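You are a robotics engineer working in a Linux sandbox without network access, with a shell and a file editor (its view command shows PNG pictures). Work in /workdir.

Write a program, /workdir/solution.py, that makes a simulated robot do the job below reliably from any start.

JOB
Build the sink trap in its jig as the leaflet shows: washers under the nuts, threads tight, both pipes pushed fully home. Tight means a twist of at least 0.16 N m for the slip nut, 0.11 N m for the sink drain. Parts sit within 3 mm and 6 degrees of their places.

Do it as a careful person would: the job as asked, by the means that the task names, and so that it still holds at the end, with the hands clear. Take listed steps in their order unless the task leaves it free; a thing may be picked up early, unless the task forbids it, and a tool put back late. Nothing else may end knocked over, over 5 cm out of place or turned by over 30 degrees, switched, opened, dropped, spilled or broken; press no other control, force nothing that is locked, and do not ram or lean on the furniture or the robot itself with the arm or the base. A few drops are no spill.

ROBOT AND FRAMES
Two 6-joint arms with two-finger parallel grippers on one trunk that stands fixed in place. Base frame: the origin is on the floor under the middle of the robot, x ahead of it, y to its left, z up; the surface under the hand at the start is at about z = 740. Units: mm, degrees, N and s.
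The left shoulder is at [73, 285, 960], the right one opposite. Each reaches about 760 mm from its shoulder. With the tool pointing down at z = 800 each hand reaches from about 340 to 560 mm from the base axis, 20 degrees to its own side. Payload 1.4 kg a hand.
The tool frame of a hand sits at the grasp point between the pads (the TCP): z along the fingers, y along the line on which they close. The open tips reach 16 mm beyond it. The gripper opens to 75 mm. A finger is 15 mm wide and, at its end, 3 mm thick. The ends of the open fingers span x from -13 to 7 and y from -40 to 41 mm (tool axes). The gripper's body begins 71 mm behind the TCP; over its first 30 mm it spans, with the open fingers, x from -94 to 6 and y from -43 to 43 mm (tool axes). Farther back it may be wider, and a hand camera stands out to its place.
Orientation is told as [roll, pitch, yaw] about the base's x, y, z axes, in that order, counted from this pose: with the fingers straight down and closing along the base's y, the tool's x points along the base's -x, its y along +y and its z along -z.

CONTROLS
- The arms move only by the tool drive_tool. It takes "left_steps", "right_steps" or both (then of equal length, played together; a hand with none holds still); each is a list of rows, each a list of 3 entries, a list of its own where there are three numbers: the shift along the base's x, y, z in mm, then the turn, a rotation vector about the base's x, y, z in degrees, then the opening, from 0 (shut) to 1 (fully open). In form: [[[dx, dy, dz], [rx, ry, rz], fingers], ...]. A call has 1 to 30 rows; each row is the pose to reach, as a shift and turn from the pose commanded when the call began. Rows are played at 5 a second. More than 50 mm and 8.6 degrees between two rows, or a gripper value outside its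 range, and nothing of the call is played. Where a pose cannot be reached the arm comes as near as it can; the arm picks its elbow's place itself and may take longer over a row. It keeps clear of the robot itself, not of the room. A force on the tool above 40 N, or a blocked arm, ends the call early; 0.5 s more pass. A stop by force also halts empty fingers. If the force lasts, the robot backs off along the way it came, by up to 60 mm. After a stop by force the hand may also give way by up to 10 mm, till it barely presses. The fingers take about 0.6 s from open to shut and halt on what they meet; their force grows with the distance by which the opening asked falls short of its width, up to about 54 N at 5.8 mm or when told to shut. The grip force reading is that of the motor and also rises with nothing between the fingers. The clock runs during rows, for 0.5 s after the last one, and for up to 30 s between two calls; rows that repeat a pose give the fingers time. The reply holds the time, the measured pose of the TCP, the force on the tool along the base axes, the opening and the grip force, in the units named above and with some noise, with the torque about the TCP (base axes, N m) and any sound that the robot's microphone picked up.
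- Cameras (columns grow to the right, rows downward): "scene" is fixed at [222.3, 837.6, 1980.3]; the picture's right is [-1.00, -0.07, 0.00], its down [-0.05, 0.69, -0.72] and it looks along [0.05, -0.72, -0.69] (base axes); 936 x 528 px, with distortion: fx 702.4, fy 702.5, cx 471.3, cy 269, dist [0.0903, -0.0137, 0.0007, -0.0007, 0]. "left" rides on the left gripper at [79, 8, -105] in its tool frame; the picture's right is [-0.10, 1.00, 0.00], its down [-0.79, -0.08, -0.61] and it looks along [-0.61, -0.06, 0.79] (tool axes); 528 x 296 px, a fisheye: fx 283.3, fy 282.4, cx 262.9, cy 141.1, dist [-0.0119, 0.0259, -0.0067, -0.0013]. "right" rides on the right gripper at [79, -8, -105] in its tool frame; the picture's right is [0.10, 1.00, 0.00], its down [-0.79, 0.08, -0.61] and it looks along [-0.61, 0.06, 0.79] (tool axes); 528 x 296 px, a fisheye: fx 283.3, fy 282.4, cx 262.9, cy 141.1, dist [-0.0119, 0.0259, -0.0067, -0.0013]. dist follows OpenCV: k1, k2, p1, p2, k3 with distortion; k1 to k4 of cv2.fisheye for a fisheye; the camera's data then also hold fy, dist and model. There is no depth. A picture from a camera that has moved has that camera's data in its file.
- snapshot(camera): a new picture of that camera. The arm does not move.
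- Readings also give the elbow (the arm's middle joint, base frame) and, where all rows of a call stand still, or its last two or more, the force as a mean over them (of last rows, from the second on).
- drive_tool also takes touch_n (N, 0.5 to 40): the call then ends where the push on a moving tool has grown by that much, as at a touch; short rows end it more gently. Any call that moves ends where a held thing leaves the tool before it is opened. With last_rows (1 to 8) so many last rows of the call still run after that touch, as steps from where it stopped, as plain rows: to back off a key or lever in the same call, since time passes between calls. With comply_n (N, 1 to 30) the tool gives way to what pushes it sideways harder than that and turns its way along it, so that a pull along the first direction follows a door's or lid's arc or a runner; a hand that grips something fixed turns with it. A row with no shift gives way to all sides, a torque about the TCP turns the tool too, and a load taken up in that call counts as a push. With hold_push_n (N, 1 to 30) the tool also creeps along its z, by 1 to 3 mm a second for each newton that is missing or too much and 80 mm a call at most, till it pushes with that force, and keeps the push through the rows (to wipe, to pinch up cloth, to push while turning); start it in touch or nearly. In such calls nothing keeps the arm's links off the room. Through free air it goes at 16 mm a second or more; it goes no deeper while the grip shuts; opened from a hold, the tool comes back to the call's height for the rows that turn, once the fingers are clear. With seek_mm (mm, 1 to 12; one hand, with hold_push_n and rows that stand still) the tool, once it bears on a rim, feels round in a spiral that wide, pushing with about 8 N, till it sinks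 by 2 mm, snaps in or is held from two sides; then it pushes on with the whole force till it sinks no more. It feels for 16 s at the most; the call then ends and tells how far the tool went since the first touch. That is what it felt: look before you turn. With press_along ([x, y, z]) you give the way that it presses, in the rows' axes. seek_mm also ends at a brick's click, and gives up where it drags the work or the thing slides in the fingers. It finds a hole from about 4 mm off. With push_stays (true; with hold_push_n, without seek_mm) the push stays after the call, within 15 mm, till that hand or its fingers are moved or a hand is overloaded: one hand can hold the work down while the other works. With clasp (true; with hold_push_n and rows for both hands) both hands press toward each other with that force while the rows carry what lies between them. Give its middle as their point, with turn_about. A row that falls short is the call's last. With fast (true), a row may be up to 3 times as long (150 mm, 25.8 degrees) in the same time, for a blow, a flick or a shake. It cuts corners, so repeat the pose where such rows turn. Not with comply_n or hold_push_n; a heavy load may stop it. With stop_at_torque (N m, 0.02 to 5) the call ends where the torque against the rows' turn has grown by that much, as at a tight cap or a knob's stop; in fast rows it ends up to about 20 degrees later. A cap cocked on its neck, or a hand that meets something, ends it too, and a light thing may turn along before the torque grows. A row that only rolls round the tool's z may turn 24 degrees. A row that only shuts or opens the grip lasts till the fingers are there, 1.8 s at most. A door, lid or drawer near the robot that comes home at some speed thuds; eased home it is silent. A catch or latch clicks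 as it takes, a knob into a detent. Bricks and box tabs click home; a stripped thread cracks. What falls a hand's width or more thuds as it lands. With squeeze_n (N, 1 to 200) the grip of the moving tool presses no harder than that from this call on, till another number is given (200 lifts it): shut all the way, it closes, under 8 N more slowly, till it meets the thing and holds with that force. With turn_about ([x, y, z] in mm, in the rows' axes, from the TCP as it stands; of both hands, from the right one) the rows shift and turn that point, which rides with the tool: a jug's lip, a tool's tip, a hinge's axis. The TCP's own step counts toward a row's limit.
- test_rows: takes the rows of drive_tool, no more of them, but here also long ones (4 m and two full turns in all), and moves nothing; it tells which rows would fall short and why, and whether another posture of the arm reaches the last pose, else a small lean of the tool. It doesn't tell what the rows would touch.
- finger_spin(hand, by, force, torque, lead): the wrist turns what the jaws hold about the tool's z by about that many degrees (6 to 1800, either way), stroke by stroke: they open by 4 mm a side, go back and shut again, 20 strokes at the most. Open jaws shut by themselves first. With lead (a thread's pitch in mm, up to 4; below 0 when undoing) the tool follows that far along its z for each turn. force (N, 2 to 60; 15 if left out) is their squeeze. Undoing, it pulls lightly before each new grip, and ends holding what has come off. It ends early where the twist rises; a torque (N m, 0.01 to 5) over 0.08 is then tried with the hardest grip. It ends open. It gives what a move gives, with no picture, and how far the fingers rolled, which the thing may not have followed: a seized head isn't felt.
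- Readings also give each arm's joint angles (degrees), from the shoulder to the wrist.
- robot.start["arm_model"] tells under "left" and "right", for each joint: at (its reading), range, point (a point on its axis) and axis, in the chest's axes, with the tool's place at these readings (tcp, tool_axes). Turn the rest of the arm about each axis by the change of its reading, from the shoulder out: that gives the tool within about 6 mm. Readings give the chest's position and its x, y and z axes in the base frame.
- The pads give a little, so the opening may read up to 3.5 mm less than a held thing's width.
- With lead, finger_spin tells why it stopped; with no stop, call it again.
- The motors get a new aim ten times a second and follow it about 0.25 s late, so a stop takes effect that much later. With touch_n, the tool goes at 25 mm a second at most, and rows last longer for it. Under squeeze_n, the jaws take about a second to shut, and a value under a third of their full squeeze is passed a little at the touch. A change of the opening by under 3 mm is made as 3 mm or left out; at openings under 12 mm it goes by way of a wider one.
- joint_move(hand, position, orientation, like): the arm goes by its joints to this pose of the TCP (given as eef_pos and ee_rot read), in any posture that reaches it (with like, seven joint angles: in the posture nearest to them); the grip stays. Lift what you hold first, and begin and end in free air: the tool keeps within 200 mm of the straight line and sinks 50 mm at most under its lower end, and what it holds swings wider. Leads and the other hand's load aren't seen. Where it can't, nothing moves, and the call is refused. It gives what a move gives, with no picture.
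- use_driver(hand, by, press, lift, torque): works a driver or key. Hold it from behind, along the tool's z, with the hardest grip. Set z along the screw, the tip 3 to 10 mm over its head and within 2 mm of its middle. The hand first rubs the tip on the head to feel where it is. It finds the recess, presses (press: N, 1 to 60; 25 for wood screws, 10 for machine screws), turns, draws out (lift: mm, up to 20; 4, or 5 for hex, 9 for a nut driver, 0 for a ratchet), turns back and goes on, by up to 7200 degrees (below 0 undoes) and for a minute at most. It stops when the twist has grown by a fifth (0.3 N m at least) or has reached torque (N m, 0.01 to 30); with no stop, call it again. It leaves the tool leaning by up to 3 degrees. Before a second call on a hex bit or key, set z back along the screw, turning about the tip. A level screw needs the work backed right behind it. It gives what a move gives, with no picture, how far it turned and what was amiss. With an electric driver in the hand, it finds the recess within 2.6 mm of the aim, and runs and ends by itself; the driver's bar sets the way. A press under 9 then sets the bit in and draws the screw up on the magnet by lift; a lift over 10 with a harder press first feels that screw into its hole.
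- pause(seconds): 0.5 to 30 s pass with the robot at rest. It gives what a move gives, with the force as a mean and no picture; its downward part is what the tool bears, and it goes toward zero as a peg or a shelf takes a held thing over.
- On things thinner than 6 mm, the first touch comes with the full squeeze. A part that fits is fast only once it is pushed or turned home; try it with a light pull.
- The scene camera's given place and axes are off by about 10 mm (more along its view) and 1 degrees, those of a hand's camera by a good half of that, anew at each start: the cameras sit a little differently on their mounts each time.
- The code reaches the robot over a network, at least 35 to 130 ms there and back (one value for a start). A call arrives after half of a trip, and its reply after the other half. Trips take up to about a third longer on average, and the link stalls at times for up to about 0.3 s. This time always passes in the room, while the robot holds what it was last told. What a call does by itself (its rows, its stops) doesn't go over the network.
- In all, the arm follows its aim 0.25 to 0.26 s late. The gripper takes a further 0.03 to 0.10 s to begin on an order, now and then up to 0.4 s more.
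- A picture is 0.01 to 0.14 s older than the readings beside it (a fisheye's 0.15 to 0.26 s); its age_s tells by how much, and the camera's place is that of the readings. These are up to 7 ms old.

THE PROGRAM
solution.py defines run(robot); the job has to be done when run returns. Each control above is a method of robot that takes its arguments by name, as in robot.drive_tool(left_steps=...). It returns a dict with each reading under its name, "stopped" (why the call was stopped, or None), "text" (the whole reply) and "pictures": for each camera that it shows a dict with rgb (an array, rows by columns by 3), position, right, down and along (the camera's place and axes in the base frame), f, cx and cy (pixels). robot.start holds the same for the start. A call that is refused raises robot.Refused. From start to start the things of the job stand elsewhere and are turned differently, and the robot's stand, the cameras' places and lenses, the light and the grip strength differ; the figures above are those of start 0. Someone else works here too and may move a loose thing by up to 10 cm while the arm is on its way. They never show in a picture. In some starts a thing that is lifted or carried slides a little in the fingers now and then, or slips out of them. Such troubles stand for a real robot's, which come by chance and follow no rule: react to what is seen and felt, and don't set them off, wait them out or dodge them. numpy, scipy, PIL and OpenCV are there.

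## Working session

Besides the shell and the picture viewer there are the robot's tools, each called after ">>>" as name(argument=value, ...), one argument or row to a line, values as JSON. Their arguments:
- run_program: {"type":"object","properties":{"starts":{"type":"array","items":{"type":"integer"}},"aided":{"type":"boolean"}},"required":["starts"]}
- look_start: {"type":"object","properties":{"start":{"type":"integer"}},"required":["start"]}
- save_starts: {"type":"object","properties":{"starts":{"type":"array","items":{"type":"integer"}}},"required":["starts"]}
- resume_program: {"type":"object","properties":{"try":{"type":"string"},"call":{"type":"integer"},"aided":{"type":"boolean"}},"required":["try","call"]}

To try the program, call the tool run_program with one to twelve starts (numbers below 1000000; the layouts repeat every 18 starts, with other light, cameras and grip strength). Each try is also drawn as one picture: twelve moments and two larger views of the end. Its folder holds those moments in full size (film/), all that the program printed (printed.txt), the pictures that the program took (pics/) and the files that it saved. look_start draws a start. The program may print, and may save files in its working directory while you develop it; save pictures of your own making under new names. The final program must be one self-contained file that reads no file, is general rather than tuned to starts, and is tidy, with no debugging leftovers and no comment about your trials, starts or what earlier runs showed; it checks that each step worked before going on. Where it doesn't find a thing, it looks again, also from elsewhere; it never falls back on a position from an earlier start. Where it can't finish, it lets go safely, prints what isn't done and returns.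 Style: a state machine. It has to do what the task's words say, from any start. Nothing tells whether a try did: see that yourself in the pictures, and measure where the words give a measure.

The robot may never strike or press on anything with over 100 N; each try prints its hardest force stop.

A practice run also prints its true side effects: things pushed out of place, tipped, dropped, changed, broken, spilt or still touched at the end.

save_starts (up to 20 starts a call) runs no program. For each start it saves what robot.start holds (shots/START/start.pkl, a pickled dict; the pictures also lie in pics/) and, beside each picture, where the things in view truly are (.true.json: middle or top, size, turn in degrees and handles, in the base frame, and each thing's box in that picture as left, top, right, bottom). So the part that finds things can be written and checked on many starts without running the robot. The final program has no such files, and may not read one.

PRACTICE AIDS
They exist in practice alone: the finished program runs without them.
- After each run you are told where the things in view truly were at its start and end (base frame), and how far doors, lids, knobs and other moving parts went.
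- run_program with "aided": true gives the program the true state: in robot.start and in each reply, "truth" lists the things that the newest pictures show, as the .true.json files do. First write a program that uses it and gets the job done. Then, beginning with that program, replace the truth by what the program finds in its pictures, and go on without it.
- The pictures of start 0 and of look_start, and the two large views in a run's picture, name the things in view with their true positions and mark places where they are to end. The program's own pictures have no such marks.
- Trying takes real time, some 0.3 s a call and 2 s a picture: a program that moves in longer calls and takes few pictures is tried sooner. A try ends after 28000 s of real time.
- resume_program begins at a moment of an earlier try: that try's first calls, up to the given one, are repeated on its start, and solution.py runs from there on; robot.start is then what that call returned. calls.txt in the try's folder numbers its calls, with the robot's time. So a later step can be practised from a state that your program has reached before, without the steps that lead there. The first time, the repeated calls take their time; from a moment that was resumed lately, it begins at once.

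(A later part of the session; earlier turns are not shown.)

View /workdir/runs/079_start214/film.png

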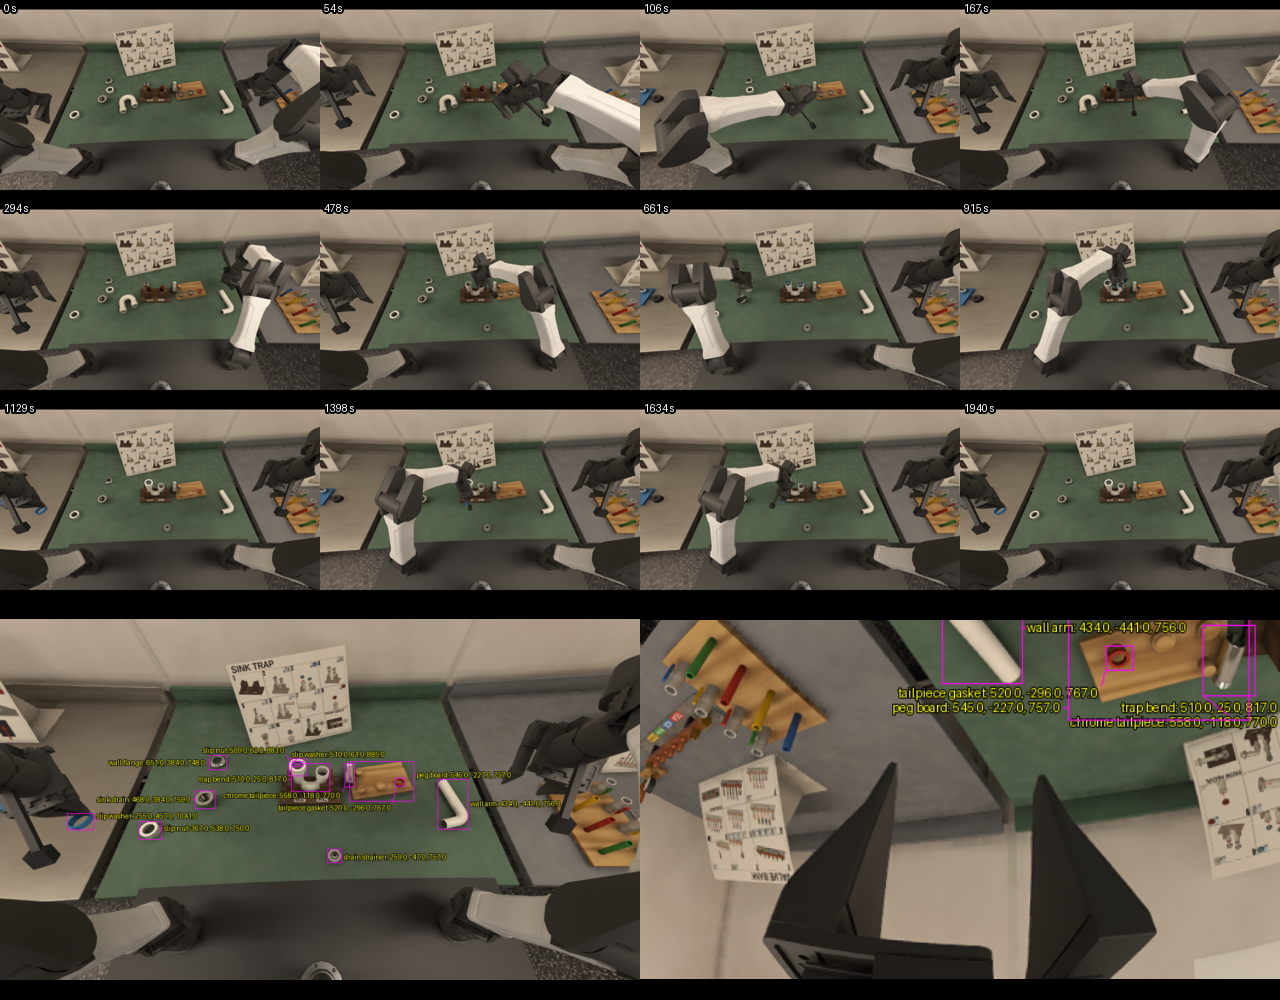

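```bash
cd /workdir; ls; ls src; wc -l src/*; ls runs | tail -30
```

```text
bak
dev
pics
runs
shots
solution.py
src
src_070.tgz
start0
a_geom.py
b_shapes.py
c_vision.py
d_hand.py
e_kin.py
f_arm.py
g_models.py
h_calibrate.py
i_find.py
j_space.py
k_parts.py
m_bench.py
n_route.py
o_gauge.py
p_handle.py
q_mate.py
r_job.py
   144 src/a_geom.py
   188 src/b_shapes.py
   266 src/c_vision.py
    57 src/d_hand.py
    96 src/e_kin.py
   286 src/f_arm.py
    68 src/g_models.py
   108 src/h_calibrate.py
   250 src/i_find.py
   149 src/j_space.py
   141 src/k_parts.py
   395 src/m_bench.py
   245 src/n_route.py
   103 src/o_gauge.py
   209 src/p_handle.py
   537 src/q_mate.py
   359 src/r_job.py
  3601 total
073_start178
073_start179
074_start174
075_start174
076_start174
077_start180
077_start181
077_start182
077_start183
077_start184
077_start185
077_start186
077_start187
077_start188
077_start189
077_start190
077_start191
078_start190
079_start210
079_start211
079_start212
079_start213
079_start214
079_start215
079_start216
079_start217
079_start218
079_start219
079_start220
079_start221
```

```bash
cd /workdir; cat src/r_job.py
```

```text
# ---------------------------------------------------------------- the job, as a state machine

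class Job:
    """Each state is a method that returns the next state. Trouble in any of them leads to `recover`."""
    PATIENCE = 9

    def __init__(self, robot):
        self.bench = Bench(robot)
        self.part = self.mating = self.move = self.trouble = None
        self.aside, self.thread_known, self.inspections, self.flange_shifts = False, False, 0, 0
        self.troubles, self.shoves, self.in_the_way = collections.Counter(), collections.Counter(), []

    def run(self, state):
        while state:
            note('state', self, state)
            try:
                state = state()
            except Trouble as trouble:
                note('log', 'TROUBLE', trouble)
                print('Trouble: %s.' % trouble)
                self.trouble = trouble
                self.troubles[self.part] += 1
                state = self.recover if self.troubles[self.part] < self.PATIENCE else self.give_up

    # -- finding things

    def survey(self):
        """Find the jig, and by it how the arms and their cameras truly stand."""
        bench = self.bench
        for arm in sorted(bench.arms, key=lambda arm: abs(arm.tool()[1, 3])):
            arm.jump(PARKED)
        bench.pictures += bench.sweep(Arm.look, offset=-7.0 * (self.troubles[None] % 3))
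        bench.find_jig()
        for arm in bench.arms:
            bench.study_jig(arm)
        bench.recalibrate()
        for picture in bench.pictures:
            bench.label(picture)
        return self.take_stock

    def take_stock(self):
        bench = self.bench
        bench.take_stock(bench.calibrated_pictures())
        bench.pictures = []
        if bench.missing():
            bench.take_stock(bench.sweep(bench.look, offset=-10.0))
        note('stock', bench)
        return self.foresee

    def foresee(self):
        """Note the parts that have to be moved aside before the trap is built."""
        bench = self.bench
        self.in_the_way = [part for part in bench.loose_parts()[::-1] if bench.is_on_site(part) or will_be_barred(bench, part)]
        note('log', 'IN THE WAY', [part.name for part in self.in_the_way])
        return self.choose

    def search(self):
        """Look for the part where it was last seen, and all over the table."""
        bench, part = self.bench, self.part
        pictures = [] if part.last_seen is None else bench.look_at(part.last_seen, 3, near=250.0)
        bench.take_stock(pictures + bench.sweep(bench.look, offset=bench.chance.uniform(-15, 5)))
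        note('stock', bench)
        self.thread_known &= part.shape is not TAILPIECE
        if part.pose is not None:
            return self.plan
        if part is bench.due():
            part.mark(True, part.goal())
        raise Trouble('the %s was not found' % part.name)

    def look_for_thread(self):
        find_thread(self.bench, self.part)
        self.thread_known = True
        return self.plan

    # -- getting a part to the trap

    def choose(self):
        """Turn to the next part of the leaflet, or to one that lies in its way."""
        bench = self.bench
        due = bench.due()
        if due is None:
            return self.inspect
        first = [part for part in [arm.held for arm in bench.arms] + self.in_the_way if part not in (None, due) and not part.fitted]
        self.part, self.aside, bench.shunned = (first + [due])[0], bool(first), []
        return self.examine if self.part.fitted else self.plan

    def plan(self):
        bench, part = self.bench, self.part
        if part.pose is None:
            return self.search
        if part.shape is TAILPIECE and not (self.thread_known or self.aside or bench.holder(part)):
            return self.look_for_thread
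        moves = find_route(bench, part, self.aside)
        note('plan', part, moves)
        if not moves:
            return self.make_room
        self.move = (moves[0].is_strained() and find_drag(bench, part)) or moves[0]
        self.aside |= bool(self.move.is_strained())  # such a grip is only good for bringing it nearer
        return self.bring if self.move.kind == 'place' else self.handle

    def make_room(self):
        """There is no way to handle the part. Move a neighbour away if that would help, or else draw the part out."""
        bench, part = self.bench, self.part
        if bench.holder(part):
            set_down(bench, bench.holder(part))
            raise Trouble('the %s was held awkwardly' % part.name)
        for other in bench.neighbours(part):
            if self.troubles[other] < 3 and find_route(bench, other, True) and find_route(bench, part, self.aside, [other]):
                self.part, self.aside = other, True
                return self.plan
        self.move = find_drag(bench, part)
        if self.move:
            return self.handle
        if self.aside:
            return self.leave_be
        raise Lost(part)

    def leave_be(self):
        self.in_the_way = [part for part in self.in_the_way if part is not self.part]
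        return self.choose

    def handle(self):
        {'pick': pick, 'drag': drag, 'pass': hand_over, 'put': put}[self.move.kind](self.bench, self.part, self.move)
        return self.leave_be if self.aside and self.move.kind == 'put' else self.plan

    def bring(self):
        self.mating = Mating(self.bench, self.part, self.move)
        self.mating.bring()
        if self.mating.misses_seal():
            self.part.seal.done = False
            raise Trouble('the %s has gone from under the %s' % (self.part.seal.name, self.part.name))
        return {CRADLED: self.cradle, DROPPED_IN: self.drop_in, SCREWED_ON: self.set_on_thread, PUSHED_IN: self.insert,
                SLID_ON: self.slide_on}[self.part.how]

    # -- fitting it

    def cradle(self):
        mating = self.mating
        mating.line_up(1.0)
        for depth in (-30, -5):
            checked(mating.arm.glide(mating.tool_at(depth)), 'lowering the ' + self.part.name)
        for force in (0, 6):
            mating.advance(3, force, across=1.0)
        mating.confirm(-4)
        mating.release()
        return self.examine

    def drop_in(self):
        mating = self.mating
        mating.enter(0.5, min(0.73 * self.part.entry, 5), askew=4.0)
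        mating.advance(0.5, 0.5)
        mating.release()
        return self.examine

    def set_on_thread(self):
        mating = self.mating
        if self.part.shape is NUT:
            mating.enter(0.5, self.part.entry + NEAR_THREAD - 0.5)
            mating.rub_on(-8.3, (1.5, 3.0))
        else:
            mating.hook_on(2.0)
        mating.rock_on(-8.3, 3.0, (5, 7))
        for force in (0, 4):
            mating.advance(0, force)
        mating.confirm(NEAR_THREAD)
        mating.keep_hold()
        return self.tighten

    def tighten(self):
        bench, part = self.bench, self.part
        grasp = Grasp.best(bench, part, STROKES)
        grasp.come()
        if grasp.screw_down():
            if part.misfit()[0] < JAMMED:
                return self.take_off
            part.make_fast()
        grasp.let_go()
        if part.fast:
            for other in bench.parts:  # a seal that still lies open may have been jolted out of its seat
                if other.seal and other.seal.done and not other.fitted:
                    other.seal.done = False
            return self.examine
        if max(part.twists) < Grasp.FIRM and part.misfit()[0] < -8:
            return self.take_out
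        raise Trouble('the %s does not get tight' % part.name)

    def take_off(self):
        """The part has jammed on its way down the thread, so something is wrong with its seal."""
        part = self.part
        grasp = Grasp.best(self.bench, part, STROKES)
        grasp.come()
        grasp.screw_off()
        grasp.take_out()
        part.seal.done = False
        raise Trouble('the %s has jammed' % part.name)

    def insert(self):
        mating = self.mating
        mating.work_in()
        mating.confirm(-12)
        mating.keep_hold()
        return self.push_home

    def push_home(self):
        grasp = take_grasp(self.bench, self.part, 200.0)
        if not self.part.is_round:
            grasp.align()
        if not grasp.push():
            raise Trouble('the %s does not go home' % self.part.name)
        if not self.part.is_round:
            grasp.align()
        grasp.straighten()
        grasp.let_go()
        return self.examine

    def slide_on(self):
        mating = self.mating
        mating.hook_on(0.5)
        if not mating.rock_on(4 - self.part.entry, 0.5, (7, 10)):
            raise Trouble('the %s does not go on' % self.part.name)
        for depth in (-15, 0):
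            mating.slide(depth)
        mating.confirm(-18)
        if mating.gauge.support[self.part.base] < 0.35:
            raise Trouble('the %s is not to be seen' % self.part.base.name)
        mating.release()
        return self.examine

    # -- checking it and setting it right

    def examine(self):
        """Look at the fitted part, and decide what it still needs."""
        part = self.part
        self.mating = None
        seen = part.fast or (watch_flange(self.bench, part) if part.how == SLID_ON else watch(self.bench, part, DROPPED))
        if not (find_askew(self.bench, part) if part.is_soft and seen < 1 else seen):
            part.lose(part.middle)
            raise Trouble('the %s is not in the trap' % part.name)
        note('examined', part)
        if part.how == SLID_ON and self.is_flange_off():
            return self.shift_flange
        if part.how == SCREWED_ON and not part.fast:
            return self.tighten
        if part.how == PUSHED_IN and not part.fast:
            return self.push_home
        if part.how in (CRADLED, DROPPED_IN) and not part.sits_right():
            return self.take_out
        part.done = True
        print('The %s is in place.' % part.name)
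        return self.choose

    def is_flange_off(self):
        return abs(self.part.misfit()[0]) > min(1.3 + 0.2 * self.flange_shifts, 2.3)

    def shift_flange(self):
        along = self.part.misfit()[0]
        self.flange_shifts += 1
        if self.flange_shifts > self.PATIENCE:
            raise Trouble('the %s does not stay in its place' % self.part.name)
        grasp = take_grasp(self.bench, self.part, 10.0)
        grasp.slide(-along - 0.5 * np.sign(along))
        grasp.let_go()
        return self.examine

    def take_out(self):
        take_grasp(self.bench, self.part, self.part.squeeze, to_put_back=self.part.misfit()[2] > 30).take_out()
        raise Trouble('the %s did not sit right' % self.part.name)

    def inspect(self):
        """Look at the whole trap: its wall arm may have swung, it may have come to lean, and the flange may have slid."""
        bench = self.bench
        bend, wall_arm, flange = map(bench.part, (BEND, WALL_ARM, FLANGE))
        self.inspections += 1
        self.part = bend
        for part in (wall_arm, bend):
            watch(bench, part, part.play)
            note('examined', part)
        if self.inspections < 6 and abs(wall_arm.deviation()[5]) > 1.2 + 0.3 * self.inspections:
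            return self.swing_back
        if self.inspections < 10 and self.leanings().max() > 0.42 + 0.06 * self.inspections:
            return self.stand_upright
        self.part = flange
        if not watch_flange(bench, flange):
            raise Trouble('the %s is not to be seen' % flange.name)
        note('examined', flange)
        return self.shift_flange if self.is_flange_off() else self.finish

    def swing_back(self):
        grasp = take_grasp(self.bench, self.bench.part(WALL_ARM), 200.0)
        grasp.align()
        grasp.let_go()
        return self.inspect

    def leanings(self):
        """How badly the trap leans along and across the jig."""
        return np.abs(self.bench.righting()) * (1.0, 0.75)

    def stand_upright(self):
        """Tip the trap along or across the jig, and by as much further as it will rock back: more each time."""
        bench, k = self.bench, np.argmax(self.leanings())
        lean, way = bench.righting()[k], bench.jig.pose[:3, k]
        note('log', 'lean', bench.righting())
        grasp = Grasp.best(bench, bench.part(DRAIN), closing=way)
        grasp.come()
        grasp.shove((lean + ROCKING[k][int(lean > 0)] + 0.25 * np.sign(lean) * self.shoves[k, lean > 0]) * way)
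        self.shoves[k, lean > 0] += 1
        grasp.let_go()
        return self.inspect

    # -- when things go wrong, and the end

    def recover(self):
        """Get the hands clear and see what they still hold."""
        bench, part = self.bench, self.part
        for arm in bench.arms:
            if travel(arm.joints(), PARKED) > 60:
                bench.shunned.append((arm, arm.joints()))
                arm.relax()
            if arm.held and is_empty(arm):
                arm.held = part.lose(apply(arm.tool(), PAD))
        if self.mating:
            self.mating, mating = None, self.mating
            mating.back_out()
        for arm in sorted(bench.arms, key=lambda arm: arm.held is not None):
            retreat(bench, arm)
        for arm in bench.arms:
            if arm.held and not sees_hold(bench, arm):
                set_down(bench, arm)
        if part is None:
            return self.take_stock if bench.jig.pose is not None else self.survey
        if part in bench.loose_parts() and not isinstance(self.trouble, Shifted):
            part.lose(part.middle)
        if part is not bench.due() and not self.aside:
            return self.choose
        if bench.holder(part) and self.troubles[part] % 3 == 2:  # put it down, to begin again with a fresh grip
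            self.aside = True
        return self.examine if part.fitted else self.plan

    def give_up(self):
        for arm in self.bench.arms:
            for step in (arm.relax, lambda: retreat(self.bench, arm), lambda: arm.held and set_down(self.bench, arm)):
                with contextlib.suppress(Trouble):
                    step()
        print('Gave up: %s.' % self.trouble)
        return self.finish

    def finish(self):
        for arm in self.bench.arms:
            with contextlib.suppress(Trouble):
                self.bench.park(arm)
        left = [part.name for part in self.bench.parts if not part.done]
        print('Not done: %s.' % ', '.join(left) if left else 'The trap is built.')


def run(robot):
    job = Job(robot)
    job.run(job.survey)
```

```bash
cd /workdir; cat src/m_bench.py
```

```text
# ---------------------------------------------------------------- the bench: what stands where, and getting about

BALL_POINTS = np.vstack([np.eye(3), -np.eye(3)])
PARKED = HOME + [-30.0, 0, 0, 0, 0, 0]
CLUTTER = Thing('whatever may lie on the table', Shape([Box((-2000, -2000, -700), (2000, 2000, 65))], (0, 0, 0), 3000),
                pose=shift(0, 0, TABLE_Z))


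class Bench:
    def __init__(self, robot):
        self.arms = []
        self.arms += [Arm(robot, 'left', self.arms), Arm(robot, 'right', self.arms)]
        self.chance = np.random.default_rng(0)
        self.jig = Thing('jig', JIG, BROWN, is_round=False)
        self.leaflet = Thing('leaflet', LEAFLET)
        self.board = Thing('peg board', BOARD, WOOD, is_round=False)
        self.pegs = Thing('pegs', PEGS)
        self.parts = make_parts(self.jig)
        self.bare_spots = np.zeros((0, 3))
        self.sightings, self.pictures, self.shunned = [], [], []

    def things(self, *without):
        """All that stands on the table at a known place."""
        without += tuple(arm.held for arm in self.arms)
        return [thing for thing in [self.jig, self.leaflet, self.board, self.pegs] + self.parts
                if thing.pose is not None and thing not in without]

    def part(self, shape):
        return next(part for part in self.parts if part.shape is shape)

    def holder(self, part):
        return next((arm for arm in self.arms if arm.held is part), None)

    def loose_parts(self):
        return [part for part in self.parts if part in self.things() and not part.fitted]

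    def due(self):
        """The first part of the leaflet that is not done."""
        return next((part for part in self.parts if not part.done), None)

    def is_on_site(self, part):
        """Whether a loose part lies where the trap is to stand, or right beside that."""
        site = apply(self.jig.pose, plane_grid(np.arange(-78, 79, 6.0), np.arange(-32, 53, 6.0), 25).reshape(-1, 3))
        return part.distance(site).min() < 30

    def neighbours(self, part):
        """The other loose parts near a part or near the jig, the nearest first."""
        apart = {other: min(norm(other.middle - part.middle) - part.shape.radius, norm(other.middle - self.jig.middle) - 80)
                 for other in self.loose_parts() if other is not part}
        return sorted((other for other in apart if apart[other] < other.shape.radius + 70), key=apart.get)

    def obstacles(self, arm, *without, as_parked=False):
        """What an arm has to keep clear of; as_parked takes the other arm to be out of the way if its hand is empty."""
        other = arm.other
        if as_parked and other.held is None:
            return self.things(*without) + [TRUNK] + self.parked_arm(other)
        return self.things(*without) + [TRUNK] + ball_things(arm_balls(other, other.joints(), tool_balls(other)))

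    @functools.lru_cache(maxsize=None)
    def parked_arm(self, arm):
        return ball_things(arm_balls(arm, PARKED, hand_balls(arm.side, FULL_OPENING)))

    @functools.lru_cache(maxsize=None)
    def meeting_places(self, arm, count=30000):
        """Poses of the tool, between the two arms, in which it could hold out a part, with their costs."""
        tools = shift(self.chance.uniform([280, -200, 860], [540, 200, 1100], (count, 3)))
        tools[:, :3, :3] = Rotation.from_quat(self.chance.normal(size=(count, 4))).as_matrix()
        costs = posture_cost(arm.links.joints(tools), 10)
        usable = np.flatnonzero(costs < 28)[:2500]
        return tools[usable], costs[usable] + 10 * (self.peril(tools[usable, :3, 3]) - 1)

    def free_spots(self, part, aside, count=8):
        """Places on the bare table, spread out and near the robot, where a part could be put down."""
        spots, others = self.bare_spots, self.things(part)
        room = np.min([other.distance(spots + 8 * UP) - (70 if other is self.jig else 35) for other in others + [TRUNK]], 0)
        ranges = np.array([np.linalg.norm((spots - arm.links.base)[:, :2], axis=1) for arm in self.arms])
        costs = np.where(room > part.shape.radius, np.abs(ranges - 420).min(0) + (0.2 if aside else 1) * ranges.max(0), np.inf)
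        chosen = []
        while len(chosen) < count and np.isfinite(costs).any():
            chosen.append(spots[np.argmin(costs)])
            costs[np.linalg.norm(spots - chosen[-1], axis=1) < 75] = np.inf
        return chosen

    def peril(self, points):
        """How bad it would be to drop something at these points: the higher, and the nearer the table's edge, the worse."""
        x, y, height = np.moveaxis(apply(inv(self.jig.pose), points), -1, 0)
        return np.abs(height) / 150 * (1 + np.maximum(220 - np.minimum(TABLE_END - np.abs(x), TABLE_FRONT + y), 0) / 60)

    def righting(self):
        """By how many degrees the trap has to be tipped, along and across the jig, to stand upright.

        The wall arm is then a trifle high, since the flange hangs low on it.
        """
        bend = self.parts[0]
        return np.degrees((bend.goal() @ rot_y(-0.25) - bend.pose)[:3, 2] @ self.jig.pose[:3, :2])

    def room(self, arm, q, as_parked=False):
        return gaps(arm_balls(arm, q, tool_balls(arm)), self.obstacles(arm, as_parked=as_parked) + [CLUTTER])

    def distaste(self, arm, Q):
        """A cost for postures like those in which this arm has just had trouble."""
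        return sum(50 * np.exp(-np.linalg.norm(Q - q, axis=-1) / 20) for hand, q in self.shunned if hand is arm)

    # -- moving

    def go(self, arm, q):
        """Take an arm through free air to true joint angles."""
        def peril(Q):
            return self.peril(apply(arm.links.tool(Q) @ arm.hold, [arm.held.shape.middle])[..., 0, :])

        arm.drift = np.zeros(6)
        for clutter, room, slope in (([CLUTTER], 30, 0.2), ([CLUTTER], ROOMY, 0.12), ([], ROOMY, 0.1), ([], 18, 0.04), ([], 15, 0.0)):
            path = find_path(arm, arm.joints(), q, tool_balls(arm), self.obstacles(arm) + clutter, room, slope, self.chance,
                             arm.held and peril)
            if path is not None:
                break
        else:
            raise Trouble('there is no free way for the %s arm' % arm.name)
        note('path', arm, path, room, slope)
        for via in path:
            self.get_in_step(arm)
            before = arm.q
            if arm.follow(arm.eased(arm.q, arm.readings_for(via)), rest=int(via is path[-1])):
                raise Trouble('the %s arm was stopped on its way' % arm.name)
        arm.learn_lag(np.abs(arm.q - before) > 3)
        self.get_in_step(arm)

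    def get_in_step(self, arm):
        if not arm.in_step and gaps(arm_balls(arm, arm.joints(), tool_balls(arm)), self.obstacles(arm)) > 12:
            arm.jump(arm.q)

    def park(self, arm):
        if arm.held is None and travel(arm.joints(), PARKED) > 60:
            self.go(arm, PARKED)

    # -- looking

    def look(self, arm):
        picture = arm.look()
        self.label(picture)
        return picture

    def screens(self, arm, *without):
        """What may hide things from an arm's camera."""
        other, camera = arm.other, (arm.tool() @ arm.seat)[:3, 3]
        hand = moved_balls(other.tool(), hand_balls(other.side, other.opening)) + [0, 0, 0, 3.0]
        things = self.things(self.leaflet, self.pegs, *without) + [ball_thing(hand)]
        return [thing for thing in things if norm(thing.middle - camera) < thing.shape.radius + 260]

    def label(self, picture):
        """Class a picture's pixels by colour, leaving out the white of the leaflet, the jig's labels and the robot."""
        picture.hues = colours(picture)
        picture.kind = picture.hues.copy()
        into, other = inv(picture.pose), picture.arm.other
        for thing, faces in ((self.jig, JIG_LABELS), (self.leaflet, [LEAFLET_FACE])):
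            for face in faces if thing.pose is not None else ():
                picture.paint(picture.kind, apply(into @ thing.pose, face), UNKNOWN)
        balls = moved_balls(into, arm_balls(other, other.true_joints(picture.other_q), hand_balls(other.side, FULL_OPENING)))
        for ball in balls[balls[:, 2] > 2 * balls[:, 3]]:
            radius = 1.15 * picture.focal[0] * ball[3] / norm(ball[:3])
            cv2.circle(picture.kind, np.round(picture.project(ball[:3])).astype(int), int(radius) + 2, UNKNOWN, -1)

    def recalibrate(self):
        """Work out afresh how the arms stand, where the pictures were taken from, and so where the leaflet is."""
        self.jig.pose, self.leaflet.pose = calibrate(self.arms, self.sightings, self.jig.pose), None
        for picture in self.pictures:
            picture.place()
            self.label(picture)
        self.leaflet.pose = find_leaflet(self.calibrated_pictures(), self.jig.pose)

    def best_view(self, arm, Q, costs, target):
        """The cheapest of the viewpoints that has room and a free line of sight, with its cost."""
        for batch in np.array_split(np.argsort(costs), len(costs) // 40 + 1):
            for i in batch[self.room(arm, Q[batch], True) > ROOMY + 8] if len(batch) else ():
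                eye = (arm.links.tool(Q[i]) @ arm.seat)[:3, 3]
                sight = np.linspace(target + 35 * unit(eye - target), eye, 40)
                if all(thing.distance(sight).min() > 9 for thing in self.things() if norm(thing.middle - target) > 30):
                    return costs[i], arm, Q[i]
        return np.inf, arm, None

    def aim_at(self, target, seen=(), near=170.0, square_to=(0, 0, 0)):
        """Bring a camera close to a point, away from the camera places `seen`. Returns its arm, or None."""
        options = []
        for arm in self.arms:
            Q, ranges = viewpoints(arm, target, near, near + 280, 8, self.chance)
            sides = unit((arm.links.tool(Q) @ arm.seat)[:, :3, 3] - target)
            costs = ranges + 0.1 * travel(arm.q, Q) + 150 * np.maximum(0.6 - sides[:, 2], 0) + 300 * np.abs(sides @ square_to)
            for eye in seen:
                costs += 500 * np.maximum(0.55 - np.linalg.norm(sides - unit(eye - target), axis=1), 0)
            options.append(self.best_view(arm, Q, costs, target) if arm.held is None else (np.inf, arm, None))
        _, arm, q = min(options, key=lambda option: option[0])
        if q is None:
            return None
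        self.park(arm.other)
        self.go(arm, q)
        return arm

    def look_at(self, target, times, known=(), near=170.0):
        """Take close pictures of a point, from other sides than the known ones, till there are so many."""
        taken = []
        for _ in range(times - len(known)):
            arm = self.aim_at(target, [picture.pose[:3, 3] for picture in [*known, *taken]], near)
            if arm:
                taken.append(self.look(arm))
        return taken

    def sweep(self, look, offset=0.0):
        """Swing each arm over the table, high up. Returns the pictures taken on the way."""
        pictures = []
        for arm in self.arms:
            self.park(arm.other)
            for k, azimuth in enumerate(np.arange(-40 if arm.side < 0 else -100, 61, 20) + offset):
                q = np.array([azimuth, -16, 112, 62, 90, 0.0] if k % 2 else [azimuth, 0, 103, 84, 90, 0.0])
                if self.room(arm, q) > ROOMY + 5:
                    self.go(arm, q)
                    pictures.append(look(arm))
        return pictures

    # -- the jig and the arms' calibration

    def find_jig(self):
        for arm in self.arms:
            if seat_camera(arm, [p for p in self.pictures if p.arm is arm]) < 0.7:
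                raise Trouble('the %s camera does not show its own fingers' % arm.name)
        for picture in self.pictures:
            picture.place()
        found = [(*search_jig(picture), picture) for picture in self.pictures]
        support, sighting, picture = max(found, key=lambda one: one[0])
        if support < 0.62:
            raise Trouble('the jig was not found')
        self.jig.pose = picture.pose @ sighting.T
        self.sightings = [sighting for support, sighting, picture in found
                          if support > 0.62 and norm((picture.pose @ sighting.T - self.jig.pose)[:3, 3]) < 90]
        self.recalibrate()

    def calibrated_pictures(self):
        return [p for p in self.pictures if any(sighting.arm is p.arm for sighting in self.sightings)]

    def study_jig(self, arm, count=7):
        """Look at the jig in postures that differ as much as they can, to learn how the arm stands."""
        self.park(arm.other)
        target = self.jig.middle
        Q, ranges = viewpoints(arm, target, 230, 640, 14, self.chance, 8000)
        for _ in range(count if len(Q) else 0):
            used = [sighting.q for sighting in self.sightings if sighting.arm is arm] + [arm.q]
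            novelty = cdist(Q, used, 'euclidean', w=np.repeat([2.25, 1.0], 3)).min(1)
            q = self.best_view(arm, Q, 0.25 * ranges - novelty, target)[2]
            if q is None:
                break
            self.go(arm, q)
            picture = self.look(arm)
            self.pictures.append(picture)
            T = inv(picture.pose) @ self.jig.pose
            outline = Outline(picture, JIG, T, spacing=5)
            guesses = [(U, ((8, 6, 4), (3, 2))) for U in slid(outline, T, 40 if len(used) < 4 else 15, 2)] if outline.count > 30 else []
            support, sighting = sight_jig(picture, guesses)
            if support < 0.62:
                support, sighting = search_jig(picture)
            if support > 0.62:
                self.sightings.append(sighting)
                self.jig.pose = calibrate(self.arms, self.sightings, self.jig.pose)

    # -- the parts

    def find_board(self, pictures):
        """Find the peg board, whose pegs face the same way as the jig's labels."""
        self.identify([self.board], pictures)
        if self.board.pose is not None:
            self.pegs.pose = self.board.pose @ rot_z(0 if self.board.pose[:3, 0] @ self.jig.pose[:3, 0] > 0 else 180)

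    def note_bare_table(self, pictures):
        view = TopView(pictures, TABLE, self.jig.pose, 0, 150)
        bare = cv2.erode((view.map > 0).astype(np.uint8), np.ones((31, 31), np.uint8), borderValue=0) > 0
        self.bare_spots = view.points[::7, ::7][bare[::7, ::7]]

    def level_for(self, thing, point):
        """The height over the table at which a thing would rest at this point: on a peg, the board or the jig's plate."""
        bases = [(self.pegs, 22.0)] * thing.is_soft + [(self.board, 14.0), (self.jig, 10.1)]
        for base, height in bases:
            if base in self.things(thing) and base.distance(np.array([[point[0], point[1], TABLE_Z + height - 3]]))[0] < 0:
                return height
        return 0.0

    def top_view(self, pictures, colour):
        view = TopView(pictures, colour, self.jig.pose, 20 if colour in (BLUE, RED) else 15, 330)
        for thing in self.things(self.jig, self.board, self.pegs):
            view.erase(thing, 8)
        return view

    def judge(self, thing, guess, pictures, reach=20.0, least=0.25, thorough=True):
        """Fit a loose thing from a guess. Its score suffers if it would hover, or sink into something."""
        others = self.things(self.leaflet, thing)
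        score, pose = locate(thing, guess, pictures, [other for other in others if other is not self.pegs], reach, least,
                             self.chance if thorough else None)
        skin = apply(pose, thing.shape.surface(3.0))
        gap = gaps(np.hstack([skin, 0 * skin[:, :1]]), others)
        return score - 0.015 * max(abs(gap) - 5, 0), pose

    def grounded(self, thing, pose):
        """A fitted pose set right in tilt and height, as far as the thing evidently lies flat on something."""
        middle, up = apply(pose, thing.shape.middle), pose[2, :3]
        for peg in apply(self.pegs.pose, PEG_TOPS) if thing.is_soft and self.pegs.pose is not None else ():
            if norm((peg - middle)[:2]) < 16:
                return shift(peg)
        for tilt in thing.tilts:
            normal = rot_x(tilt)[2, :3]
            if thing.is_round:
                normal = apply(rot_z(heading(up) - heading(normal)), normal)
            if angle_between(up, normal) < 6:
                pose = about(middle, swing(pose[:3, :3] @ normal, UP)) @ pose
                break
        skin = apply(pose, thing.shape.surface(1.5))
        lowest = skin[skin[:, 2] < skin[:, 2].min() + 0.7].mean(0)
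        drop = skin[:, 2].min() - TABLE_Z - self.level_for(thing, lowest)
        return shift(0, 0, -drop * (abs(drop) < 10)) @ pose

    def polish(self, thing, score, pose, pictures):
        """Try to better a weak fit by starting again from poses near it."""
        for k in range(30):
            if score > 0.75:
                break
            jolt = nudge(self.chance.normal(size=6) * [4, 4, 3, 12, 12, 15] * self.chance.uniform(0.3, 1.3) * (k > 0))
            guess = about(apply(pose, thing.shape.middle), jolt) @ pose
            score, pose = max((score, pose), self.judge(thing, guess, pictures, 12.0, thorough=k % 8 == 0), key=lambda fitted: fitted[0])
        return score, pose

    def identify(self, wanted, pictures, least=0.45):
        """Set the poses of those wanted things that the pictures show; large ones have to score `least`."""
        views, found = {colour: self.top_view(pictures, colour) for colour in {thing.colour for thing in wanted}}, []
        for kind in {thing.shape: thing for thing in wanted}.values():
            for tilt in kind.tilts:
                for guess in views[kind.colour].places_for(kind, tilt, 2 if kind.shape.radius > 60 else 3 + len(wanted)):
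                    guess = shift(0, 0, self.level_for(kind, apply(guess, kind.shape.middle))) @ guess
                    score, pose = self.judge(kind, guess, pictures, thorough=False)
                    found.append((score - 0.04 * (tilt != kind.tilts[0]), pose, kind.shape))

        def is_vacant(pose, shape):
            return all(np.mean(part.distance(apply(pose, shape.surface(8.0))) < 6) < 0.25 for part in self.parts if part in self.things())

        tried = []
        for score, pose, shape in sorted(found, key=lambda one: -one[0]):
            thing = next((thing for thing in wanted if thing.shape is shape and thing.pose is None), None)
            if thing and score > 0.25 and tried.count(shape) < 4 and is_vacant(pose, shape):
                tried.append(shape)
                if shape.radius < 60:
                    score, pose = self.polish(thing, score, pose, pictures)
                if score > (0.52 if shape.radius < 60 else least):
                    thing.pose = self.grounded(thing, pose)

    def look_closer(self, pictures, times):
        """Take close pictures of whatever the pictures show that is not accounted for. Returns them."""
        view, taken = self.top_view(pictures, NEUTRAL), []
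        disc = stencil(plane_grid(*[np.arange(-17, 18)] * 2, 0).reshape(-1, 3)[:, :2] * 0.9, view.CELL, 12)
        spots = [T[:3, 3] + 18 * UP for score, T in view.best_places(lambda yaw: disc, [0], 12, 42) if score > 0.22]
        for spot in sorted(spots, key=lambda spot: -spot[1]):
            near = [p for p in taken if norm(p.pose[:3, 3] - spot) < 260 and p.shows(p.pixels(spot + 25 * BALL_POINTS)).all()]
            taken += self.look_at(spot, times, near)
        return self.without_trap(taken)

    def without_trap(self, pictures):
        """Blank out the white and chrome of what has been built so far."""
        skins = [apply(part.pose, part.shape.surface(8.0)) for part in self.parts if part.fitted]
        for picture in pictures if skins else ():
            covered, points = np.zeros_like(picture.kind), apply(inv(picture.pose), np.vstack(skins))
            for point in points[points[:, 2] > 30]:
                cv2.circle(covered, np.round(picture.project(point)).astype(int), int(9 * picture.focal[0] / norm(point)) + 2, 1, -1)
            picture.kind[(covered > 0) & (picture.kind == NEUTRAL)] = UNKNOWN
        return pictures

    def forget_moved(self, pictures):
        """Forget the places of loose things that the pictures show to have gone."""
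        for thing in self.things(self.jig, self.leaflet, self.pegs, *[part for part in self.parts if part.fitted]):
            view = TopView(pictures, thing.colour, self.jig.pose, thing.middle[2] - TABLE_Z, 330)
            near = np.linalg.norm(view.points - thing.middle, axis=-1) < thing.shape.radius
            under = view.map[near][thing.distance(view.points[near]) < (0 if thing is self.board else 4)]
            note('log', 'still there', thing.name, np.mean(under > -0.3))
            if thing is self.board and np.mean(under > -0.3) < 0.7:
                self.board.pose = self.pegs.pose = None
            elif thing is not self.board and np.mean(under > -0.3) < 0.15:
                thing.lose(thing.middle)

    def take_stock(self, pictures):
        """Find all the things whose places are not known, beginning with these pictures."""
        self.forget_moved(self.without_trap(pictures))
        if self.board.pose is None:
            self.find_board(pictures)
        self.identify([part for part in self.missing() if part.shape.radius > 60 or part.is_soft], pictures, 0.62)
        pictures = pictures + self.look_closer(pictures, 2)
        self.identify(self.missing(), pictures)
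        self.note_bare_table(pictures)

    def missing(self):
        return [part for part in self.parts if part.pose is None]
```

```bash
cd /workdir; sed -n 1,290p src/q_mate.py
```

```text
# ---------------------------------------------------------------- fitting a part

NEAR_THREAD, JAMMED = -11.5, -4.5  # depths: at which a thread may catch, and short of which a part that no longer turns is not home
STROKES = (30, 50, 70, 90, 120, 150)  # degrees
PROBES = ((0, 0), (0, 0), (1, 0), (-1, 0), (0, 0.7), (0, -0.7), (1.9, 0), (-1.9, 0), (2.9, 0), (-2.9, 0), (4, 0), (-4, 0),
          (1, 0.7), (-1, -0.7), (1, -0.7), (-1, 0.7))  # mm along and across the line of sight


def wrist_lever(arm, q):
    """How far, horizontally, the fingertips are from the wrist."""
    frames = arm.links.frames(q)
    return np.linalg.norm((frames[-1] - frames[3])[..., :2, 3], axis=-1)


class Mating:
    """A hand that brings the part in it to its place. Depths count along the way in, and are zero at home."""

    def __init__(self, bench, part, move):
        self.bench, self.part, self.move, self.arm = bench, part, move, move.arm
        self.like = move.tool @ inv(move.grip)
        self.gauge, self.near = Gauge(bench, self.arm, part.base), False
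        self.aside, self.slant = np.zeros(3), IDENTITY

    def home(self):
        return likeness(self.part, self.part.goal(), self.like)

    def way(self):
        return self.home()[:3, :3] @ self.part.way

    def pose(self):
        return self.arm.tool() @ self.arm.hold

    def mouth(self):
        return apply(self.pose(), self.part.mouth)

    def offset(self):
        """The part's depth, how far it is off to the side, and its tilt."""
        off, way = self.mouth() - apply(self.home(), self.part.mouth) - self.aside, self.way()
        return off @ way, norm(np.cross(off, way)), angle_between(self.pose()[:3, :3] @ self.part.way, way)

    def tool_at(self, depth):
        """The tool's pose with the part at a depth, set aside and slanted as is wanted at present."""
        home = self.home()
        return shift(depth * self.way() + self.aside) @ about(apply(home, self.part.mouth), self.slant) @ home @ inv(self.arm.hold)

    def aim(self, across, along):
        part = self.part
        return Aim(apply(self.arm.hold, part.mouth), self.way(), across, along, tilt=1.5, spin=8.0 if part.is_round else 1.5)

    def hover(self, depth, across, along):
        return self.arm.settle(self.tool_at(depth), self.aim(across, along))

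    def advance(self, depth, force=0.0, step=2.5, across=0.5, along=0.7, patience=2):
        """Work the part in by taps till it is at a depth or goes no farther. Returns the depth reached."""
        arm, aim, idle = self.arm, self.aim(across, along), 0
        deepest = here = self.offset()[0]
        while here < depth - 0.5 and idle < patience:
            miss, point = aim.miss(arm.tool(), self.tool_at(min(depth + along, here + step)))
            stopped = arm.tap(arm.best_change(miss, point, aim.weights), arm.load_for(point, force * self.way()), free=False)
            checked(stopped, 'fitting the ' + self.part.name)
            here = self.offset()[0]
            idle, deepest = 0 if here > deepest + 0.4 else idle + 1, max(deepest, here)
            note('mate', self, 'advance %.0f' % force)
        return here

    def look(self, touched=False):
        support = self.gauge.look(touched)
        note('mate', self, 'look')
        if is_empty(self.arm) or support[self.part] < 0.3:
            raise Trouble('the %s has slipped' % self.part.name)

    def bring(self):
        bench, arm = self.bench, self.arm
        bench.park(arm.other)
        bench.go(arm, arm.links.joints(self.tool_at(-self.part.run)))
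        self.near, arm.heard, arm.other.heard = True, '', ''
        for again in (False, True, True):
            self.look(again)
            if self.gauge.sees_trap():
                return
        raise Trouble('the %s is not to be seen' % self.part.base.name)

    def misses_seal(self):
        """Whether the seal that belongs under the part has gone."""
        seal = self.part.seal
        return self.gauge.in_view.get(seal, 0) > 40 and self.gauge.support[seal] < 0.15

    def line_up(self, across, short=3.0):
        """Bring the part to just short of where it goes in."""
        if self.offset()[0] < -self.part.entry - short - 6:
            self.hover(-self.part.entry - short - 4, 1.2, 2.5)
            self.look()
        for _ in range(3):
            self.hover(-self.part.entry - short, across, 1.8)
            self.look()
            if self.offset()[1] < 1.4 * across:
                break

    def enter(self, across, least, askew=90.0):
        """Get the part `least` mm into its opening. Whenever the rim stops it or turns it askew, try a little to one side."""
        inside, outward = least - self.part.entry, self.across_view()
        for attempt, (ahead, beside) in enumerate(PROBES):
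            self.aside = ahead * outward + beside * np.cross(self.way(), outward)
            self.line_up(across)
            for along in (2.0, 1.0):
                self.advance(inside + 1.5, step=4.0, across=across, along=along)
                self.look(True)
                depth, off, tilt = self.offset()
                if depth > inside and tilt < askew + 0.25 * attempt:
                    return
                if depth > inside or off > 1.6 * across:
                    break
        raise Trouble('the %s does not go in' % self.part.name)

    def across_view(self):
        """The direction across the way in that leads away from the camera; along it the camera judges worst."""
        ray = self.mouth() - (self.arm.tool() @ self.arm.seat)[:3, 3]
        return unit(ray - ray @ self.way() * self.way())

    def pose_for(self, aside, lead, depth):
        """Set the part aside and slant it, so that the edge toward `lead` goes ahead by as many degrees as that is long."""
        self.aside, self.slant = aside, turn(np.cross(lead, self.way()))
        return self.tool_at(depth)

    def wriggle(self, steps, push):
        """Shake the part through poses, given as for pose_for, of which the last is a straight one."""
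        goals, forces = [self.pose_for(*step) for step in steps], [push * self.way()] * len(steps)
        checked(self.arm.shake(goals, self.mouth(), forces), 'fitting the ' + self.part.name)
        self.look(True)

    def hook_on(self, push):
        """Get a ring over the end of a pipe, which leaves it less play than the camera can make out.

        It comes slanted and set aside, so that its leading edge passes outside the pipe. Then it is drawn back till
        that edge lies against the pipe, and righted.
        """
        arm, entry, sides = self.arm, self.part.entry, np.outer((1, -1), self.across_view())
        Q = arm.links.joints(np.array([self.pose_for(2.5 * side, 12 * side, -entry - 4) for side in sides]))
        room = gaps(arm_balls(arm, Q, hand_balls(arm.side, arm.opening)), self.bench.obstacles(arm))
        side = sides[np.argmin(posture_cost(Q, -90) + 10 * np.maximum(8 - room, 0) - 20 * sides[:, 2])]
        note('log', 'hook', side @ sides[0], side, room, joint_margin(Q))
        self.pose_for(2.5 * side, 12 * side, -entry)
        self.line_up(0.8, 7.0)
        self.advance(0.5 - entry, step=3.0, across=0.8, along=1.0)
        steps = ((2.5, 12, 1), (1, 12, 3), (-1, 11, 4), (-2.5, 8, 5), (-2, 4, 7), (-1, 0, 9), (0, 0, 11))
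        self.wriggle([(aside * side, slant * side, depth - entry) for aside, slant, depth in steps], push)

    def all_round(self):
        """Directions all round the way in, with none at the beginning and the end."""
        return np.pad([apply(turn(angle * self.way()), self.across_view()) for angle in range(0, 360, 72)], ((1, 1), (0, 0)))

    def rub_on(self, depth, pushes):
        """Till a ring has come to a depth, rub it round on the rim. Held straight, it takes a thread without jolting the trap."""
        for push in pushes:
            here, forces = self.offset()[0], 2.5 * self.all_round() + push * self.way()
            if here < depth:
                note('log', 'rub', push)
                goals = [self.pose_for(np.zeros(3), np.zeros(3), here + 4)] * len(forces)
                checked(self.arm.shake(goals, self.mouth(), forces), 'fitting the ' + self.part.name)
                self.look(True)

    def rock_on(self, depth, push, slants):
        """Till a ring has come to a depth, rock it round and round, so that it slips off the rim that it may sit on."""
        for slant in slants:
            here = self.offset()[0]
            if here < depth:
                note('log', 'rock', slant)
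                self.wriggle([(-0.3 * slant * side, slant * side, here + 4) for side in self.all_round()], push)
        return self.offset()[0] > depth

    def slide(self, depth):
        """Move a ring along the pipe that it is on, without drawing it toward the pipe's middle."""
        off = self.mouth() - apply(self.home(), self.part.mouth)
        self.aside = off - off @ self.way() * self.way()
        self.advance(depth, across=0.8, patience=3)
        self.look(True)

    def work_in(self):
        """Get a pipe through nut and washer, which leave it less play than the camera can make out.

        It is set down leaning outward, so that one edge dips into the nut, and is then rubbed outward till that edge
        meets the wall of the hole. Under its push the bend rolls outward to its stop, and stays there.
        Where the pipe sticks, it is rubbed and rocked to and fro, in both directions by turns.
        """
        arm, bend, side = self.arm, self.part.base, np.sign(self.part.place[0, 3])
        outward, sideways = side * bend.goal()[:3, 0], side * bend.goal()[:3, 1]
        self.aside, self.slant = -2.5 * outward, turn((ROLL + 5 - side * bend.deviation()[4]) * sideways)
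        self.line_up(1.0, 6.0)
        if not self.gauge.sees_trap():
            raise Trouble('the %s is not to be seen' % bend.name)
        for force in (0.0, 1.0, 2.0):
            if self.advance(3 - self.part.entry, force, step=4.0, across=1.0, along=1.5) > 1 - self.part.entry:
                break
        self.confirm(-3 - self.part.entry)
        self.aside, depth, idle = np.zeros(3), self.offset()[0], 0
        while depth < -5 and idle < 6:
            lean = np.interp(depth, (-32, -26, -20), (5, 2.5, -1.5)) * sideways
            rolled = about(apply(bend.pose, bend.pivot), turn((ROLL - side * bend.deviation()[4]) * sideways))
            rubs = np.outer((0, 2, 4, 4, 0), (depth < -21) * outward)
            if idle:
                rubs = np.outer((-2, -4, -1, 2, 4, 1, 0), outward if idle % 2 else sideways)
            goals = []
            for rub in rubs:
                self.slant = turn(lean + 0.6 * (idle > 0) * np.cross(UP, rub))
                goals.append(rolled @ self.tool_at(depth + 8))
            checked(arm.shake(goals, self.mouth(), rubs + (3 + idle) * self.way()), 'fitting the ' + self.part.name)
            note('log', 'shaken', idle)
            self.confirm()
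            depth, idle = self.offset()[0], 0 if self.offset()[0] > depth + 2 else idle + 1
        self.slant = IDENTITY

    def confirm(self, depth=-np.inf):
        self.look(True)
        if self.offset()[1] > 9.5:
            raise Trouble('the %s has missed its place' % self.part.name)
        if self.offset()[0] < depth:
            raise Trouble('the %s sticks on its way in' % self.part.name)

    def back_out(self):
        """Draw the part away again, unless it may have caught its thread and would take the trap along."""
        if not self.near or self.arm.held is not self.part:
            return
        if self.part.how == SCREWED_ON and self.offset()[0] > NEAR_THREAD and self.offset()[1] < 5:
            self.keep_hold()
        else:
            self.arm.glide(shift(min(-self.part.run - self.offset()[0], 0) * self.way()) @ self.arm.tool(), pace=6)

    def keep_hold(self):
        """Count the part as standing in the trap, with the hand still on it."""
        self.arm.relax()
        self.part.mark(True, spun(shift(self.offset()[0] * self.way()) @ self.home(), self.pose()))
        self.arm.held = None

    def release(self):
        """Let go, and watch where the part comes to rest."""
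        arm, part = self.arm, self.part
        arm.relax()
        part.mark(True, self.pose())
        arm.grip(self.move.opening)
        arm.held = None
        gauge = Gauge(self.bench, arm, part, DROPPED)
        for distance in (15.0, BACK_OFF - 15.0):
            checked(arm.glide(drawn_back(arm.tool(), distance)), 'leaving the ' + part.name)
            gauge.look()
        note('released', self, gauge.support[part])


class Grasp:
    """A hand at a part that is already in the trap. Spins are degrees about the part's axis, counted from `grip`."""
    PLAY = 13.0
    FIRM, TIGHT = 0.24, 0.36  # N m, as read with the friction of the joints

    def __init__(self, bench, part, arm, grip, width, stroke=0.0):
        self.bench, self.part, self.arm, self.grip, self.width, self.stroke = bench, part, arm, grip, width, stroke
        self.bend, self.gauge = bench.parts[0], Gauge(bench, arm, part)

    @classmethod
    def best(cls, bench, part, strokes=(0,), closing=(0, 0, 0), to_put_back=False):
        """The grasp with which a hand can most easily bear down on the part, and turn it by one of the strokes.

        If a direction is given, the fingers are to close along that.
        """
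        options, pads = [], apply(part.grips, [PAD])[:, 0]
        for arm in bench.arms:
            obstacles = bench.obstacles(arm, part, as_parked=True)
            tools = part.pose @ part.spins @ part.grips[:, None]
            Q = arm.links.joints(tools)
            costs = posture_cost(Q, 8) + 0.02 * travel(arm.q, Q) + 0.15 * wrist_lever(arm, Q) + bench.distaste(arm, Q)
            costs += 4 * np.maximum(6 - joint_margin(arm.links.joints(drawn_back(tools))), 0)
            costs += (part.grip_costs + 2 * np.hypot(pads[:, 0], pads[:, 1]))[:, None]
            costs += 300 * np.linalg.norm(np.cross(tools[..., :3, 1], closing), axis=-1)
            if to_put_back:
                costs += np.minimum(posture_cost(arm.links.joints(part.goal() @ part.spins @ part.grips[:, None])).min(1), 500)[:, None]
            for g in np.flatnonzero(np.isfinite(costs).any(1)):
                reached = np.isfinite(costs[g])
                room = gaps(arm_balls(arm, Q[g, reached], hand_balls(arm.side, part.widths[g] + cls.PLAY)), obstacles)
                costs[g, reached] += np.where(room > 2.0, 4 * np.maximum(7 - room, 0), np.inf)
            for stroke in strokes:
                worst = np.max([np.roll(costs, k, 1) for k in range(stroke // 10 + 1)], 0) + 3000 / max(stroke, 10)
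                g, s = np.unravel_index(np.argmin(worst), worst.shape)
                options.append((worst[g, s], arm, part.spins[s] @ part.grips[g], part.widths[g], stroke))
        cost, *grasp = min(options, key=lambda option: option[0])
        note('log', 'grasp', cost, grasp[0].name, angle_between((part.pose @ grasp[1])[:3, 2], -UP), *grasp[2:])
        if np.isinf(cost):
            raise Trouble('there is no room to take hold of the ' + part.name)
        return cls(bench, part, *grasp)

    def tool_at(self, spin=0.0):
```

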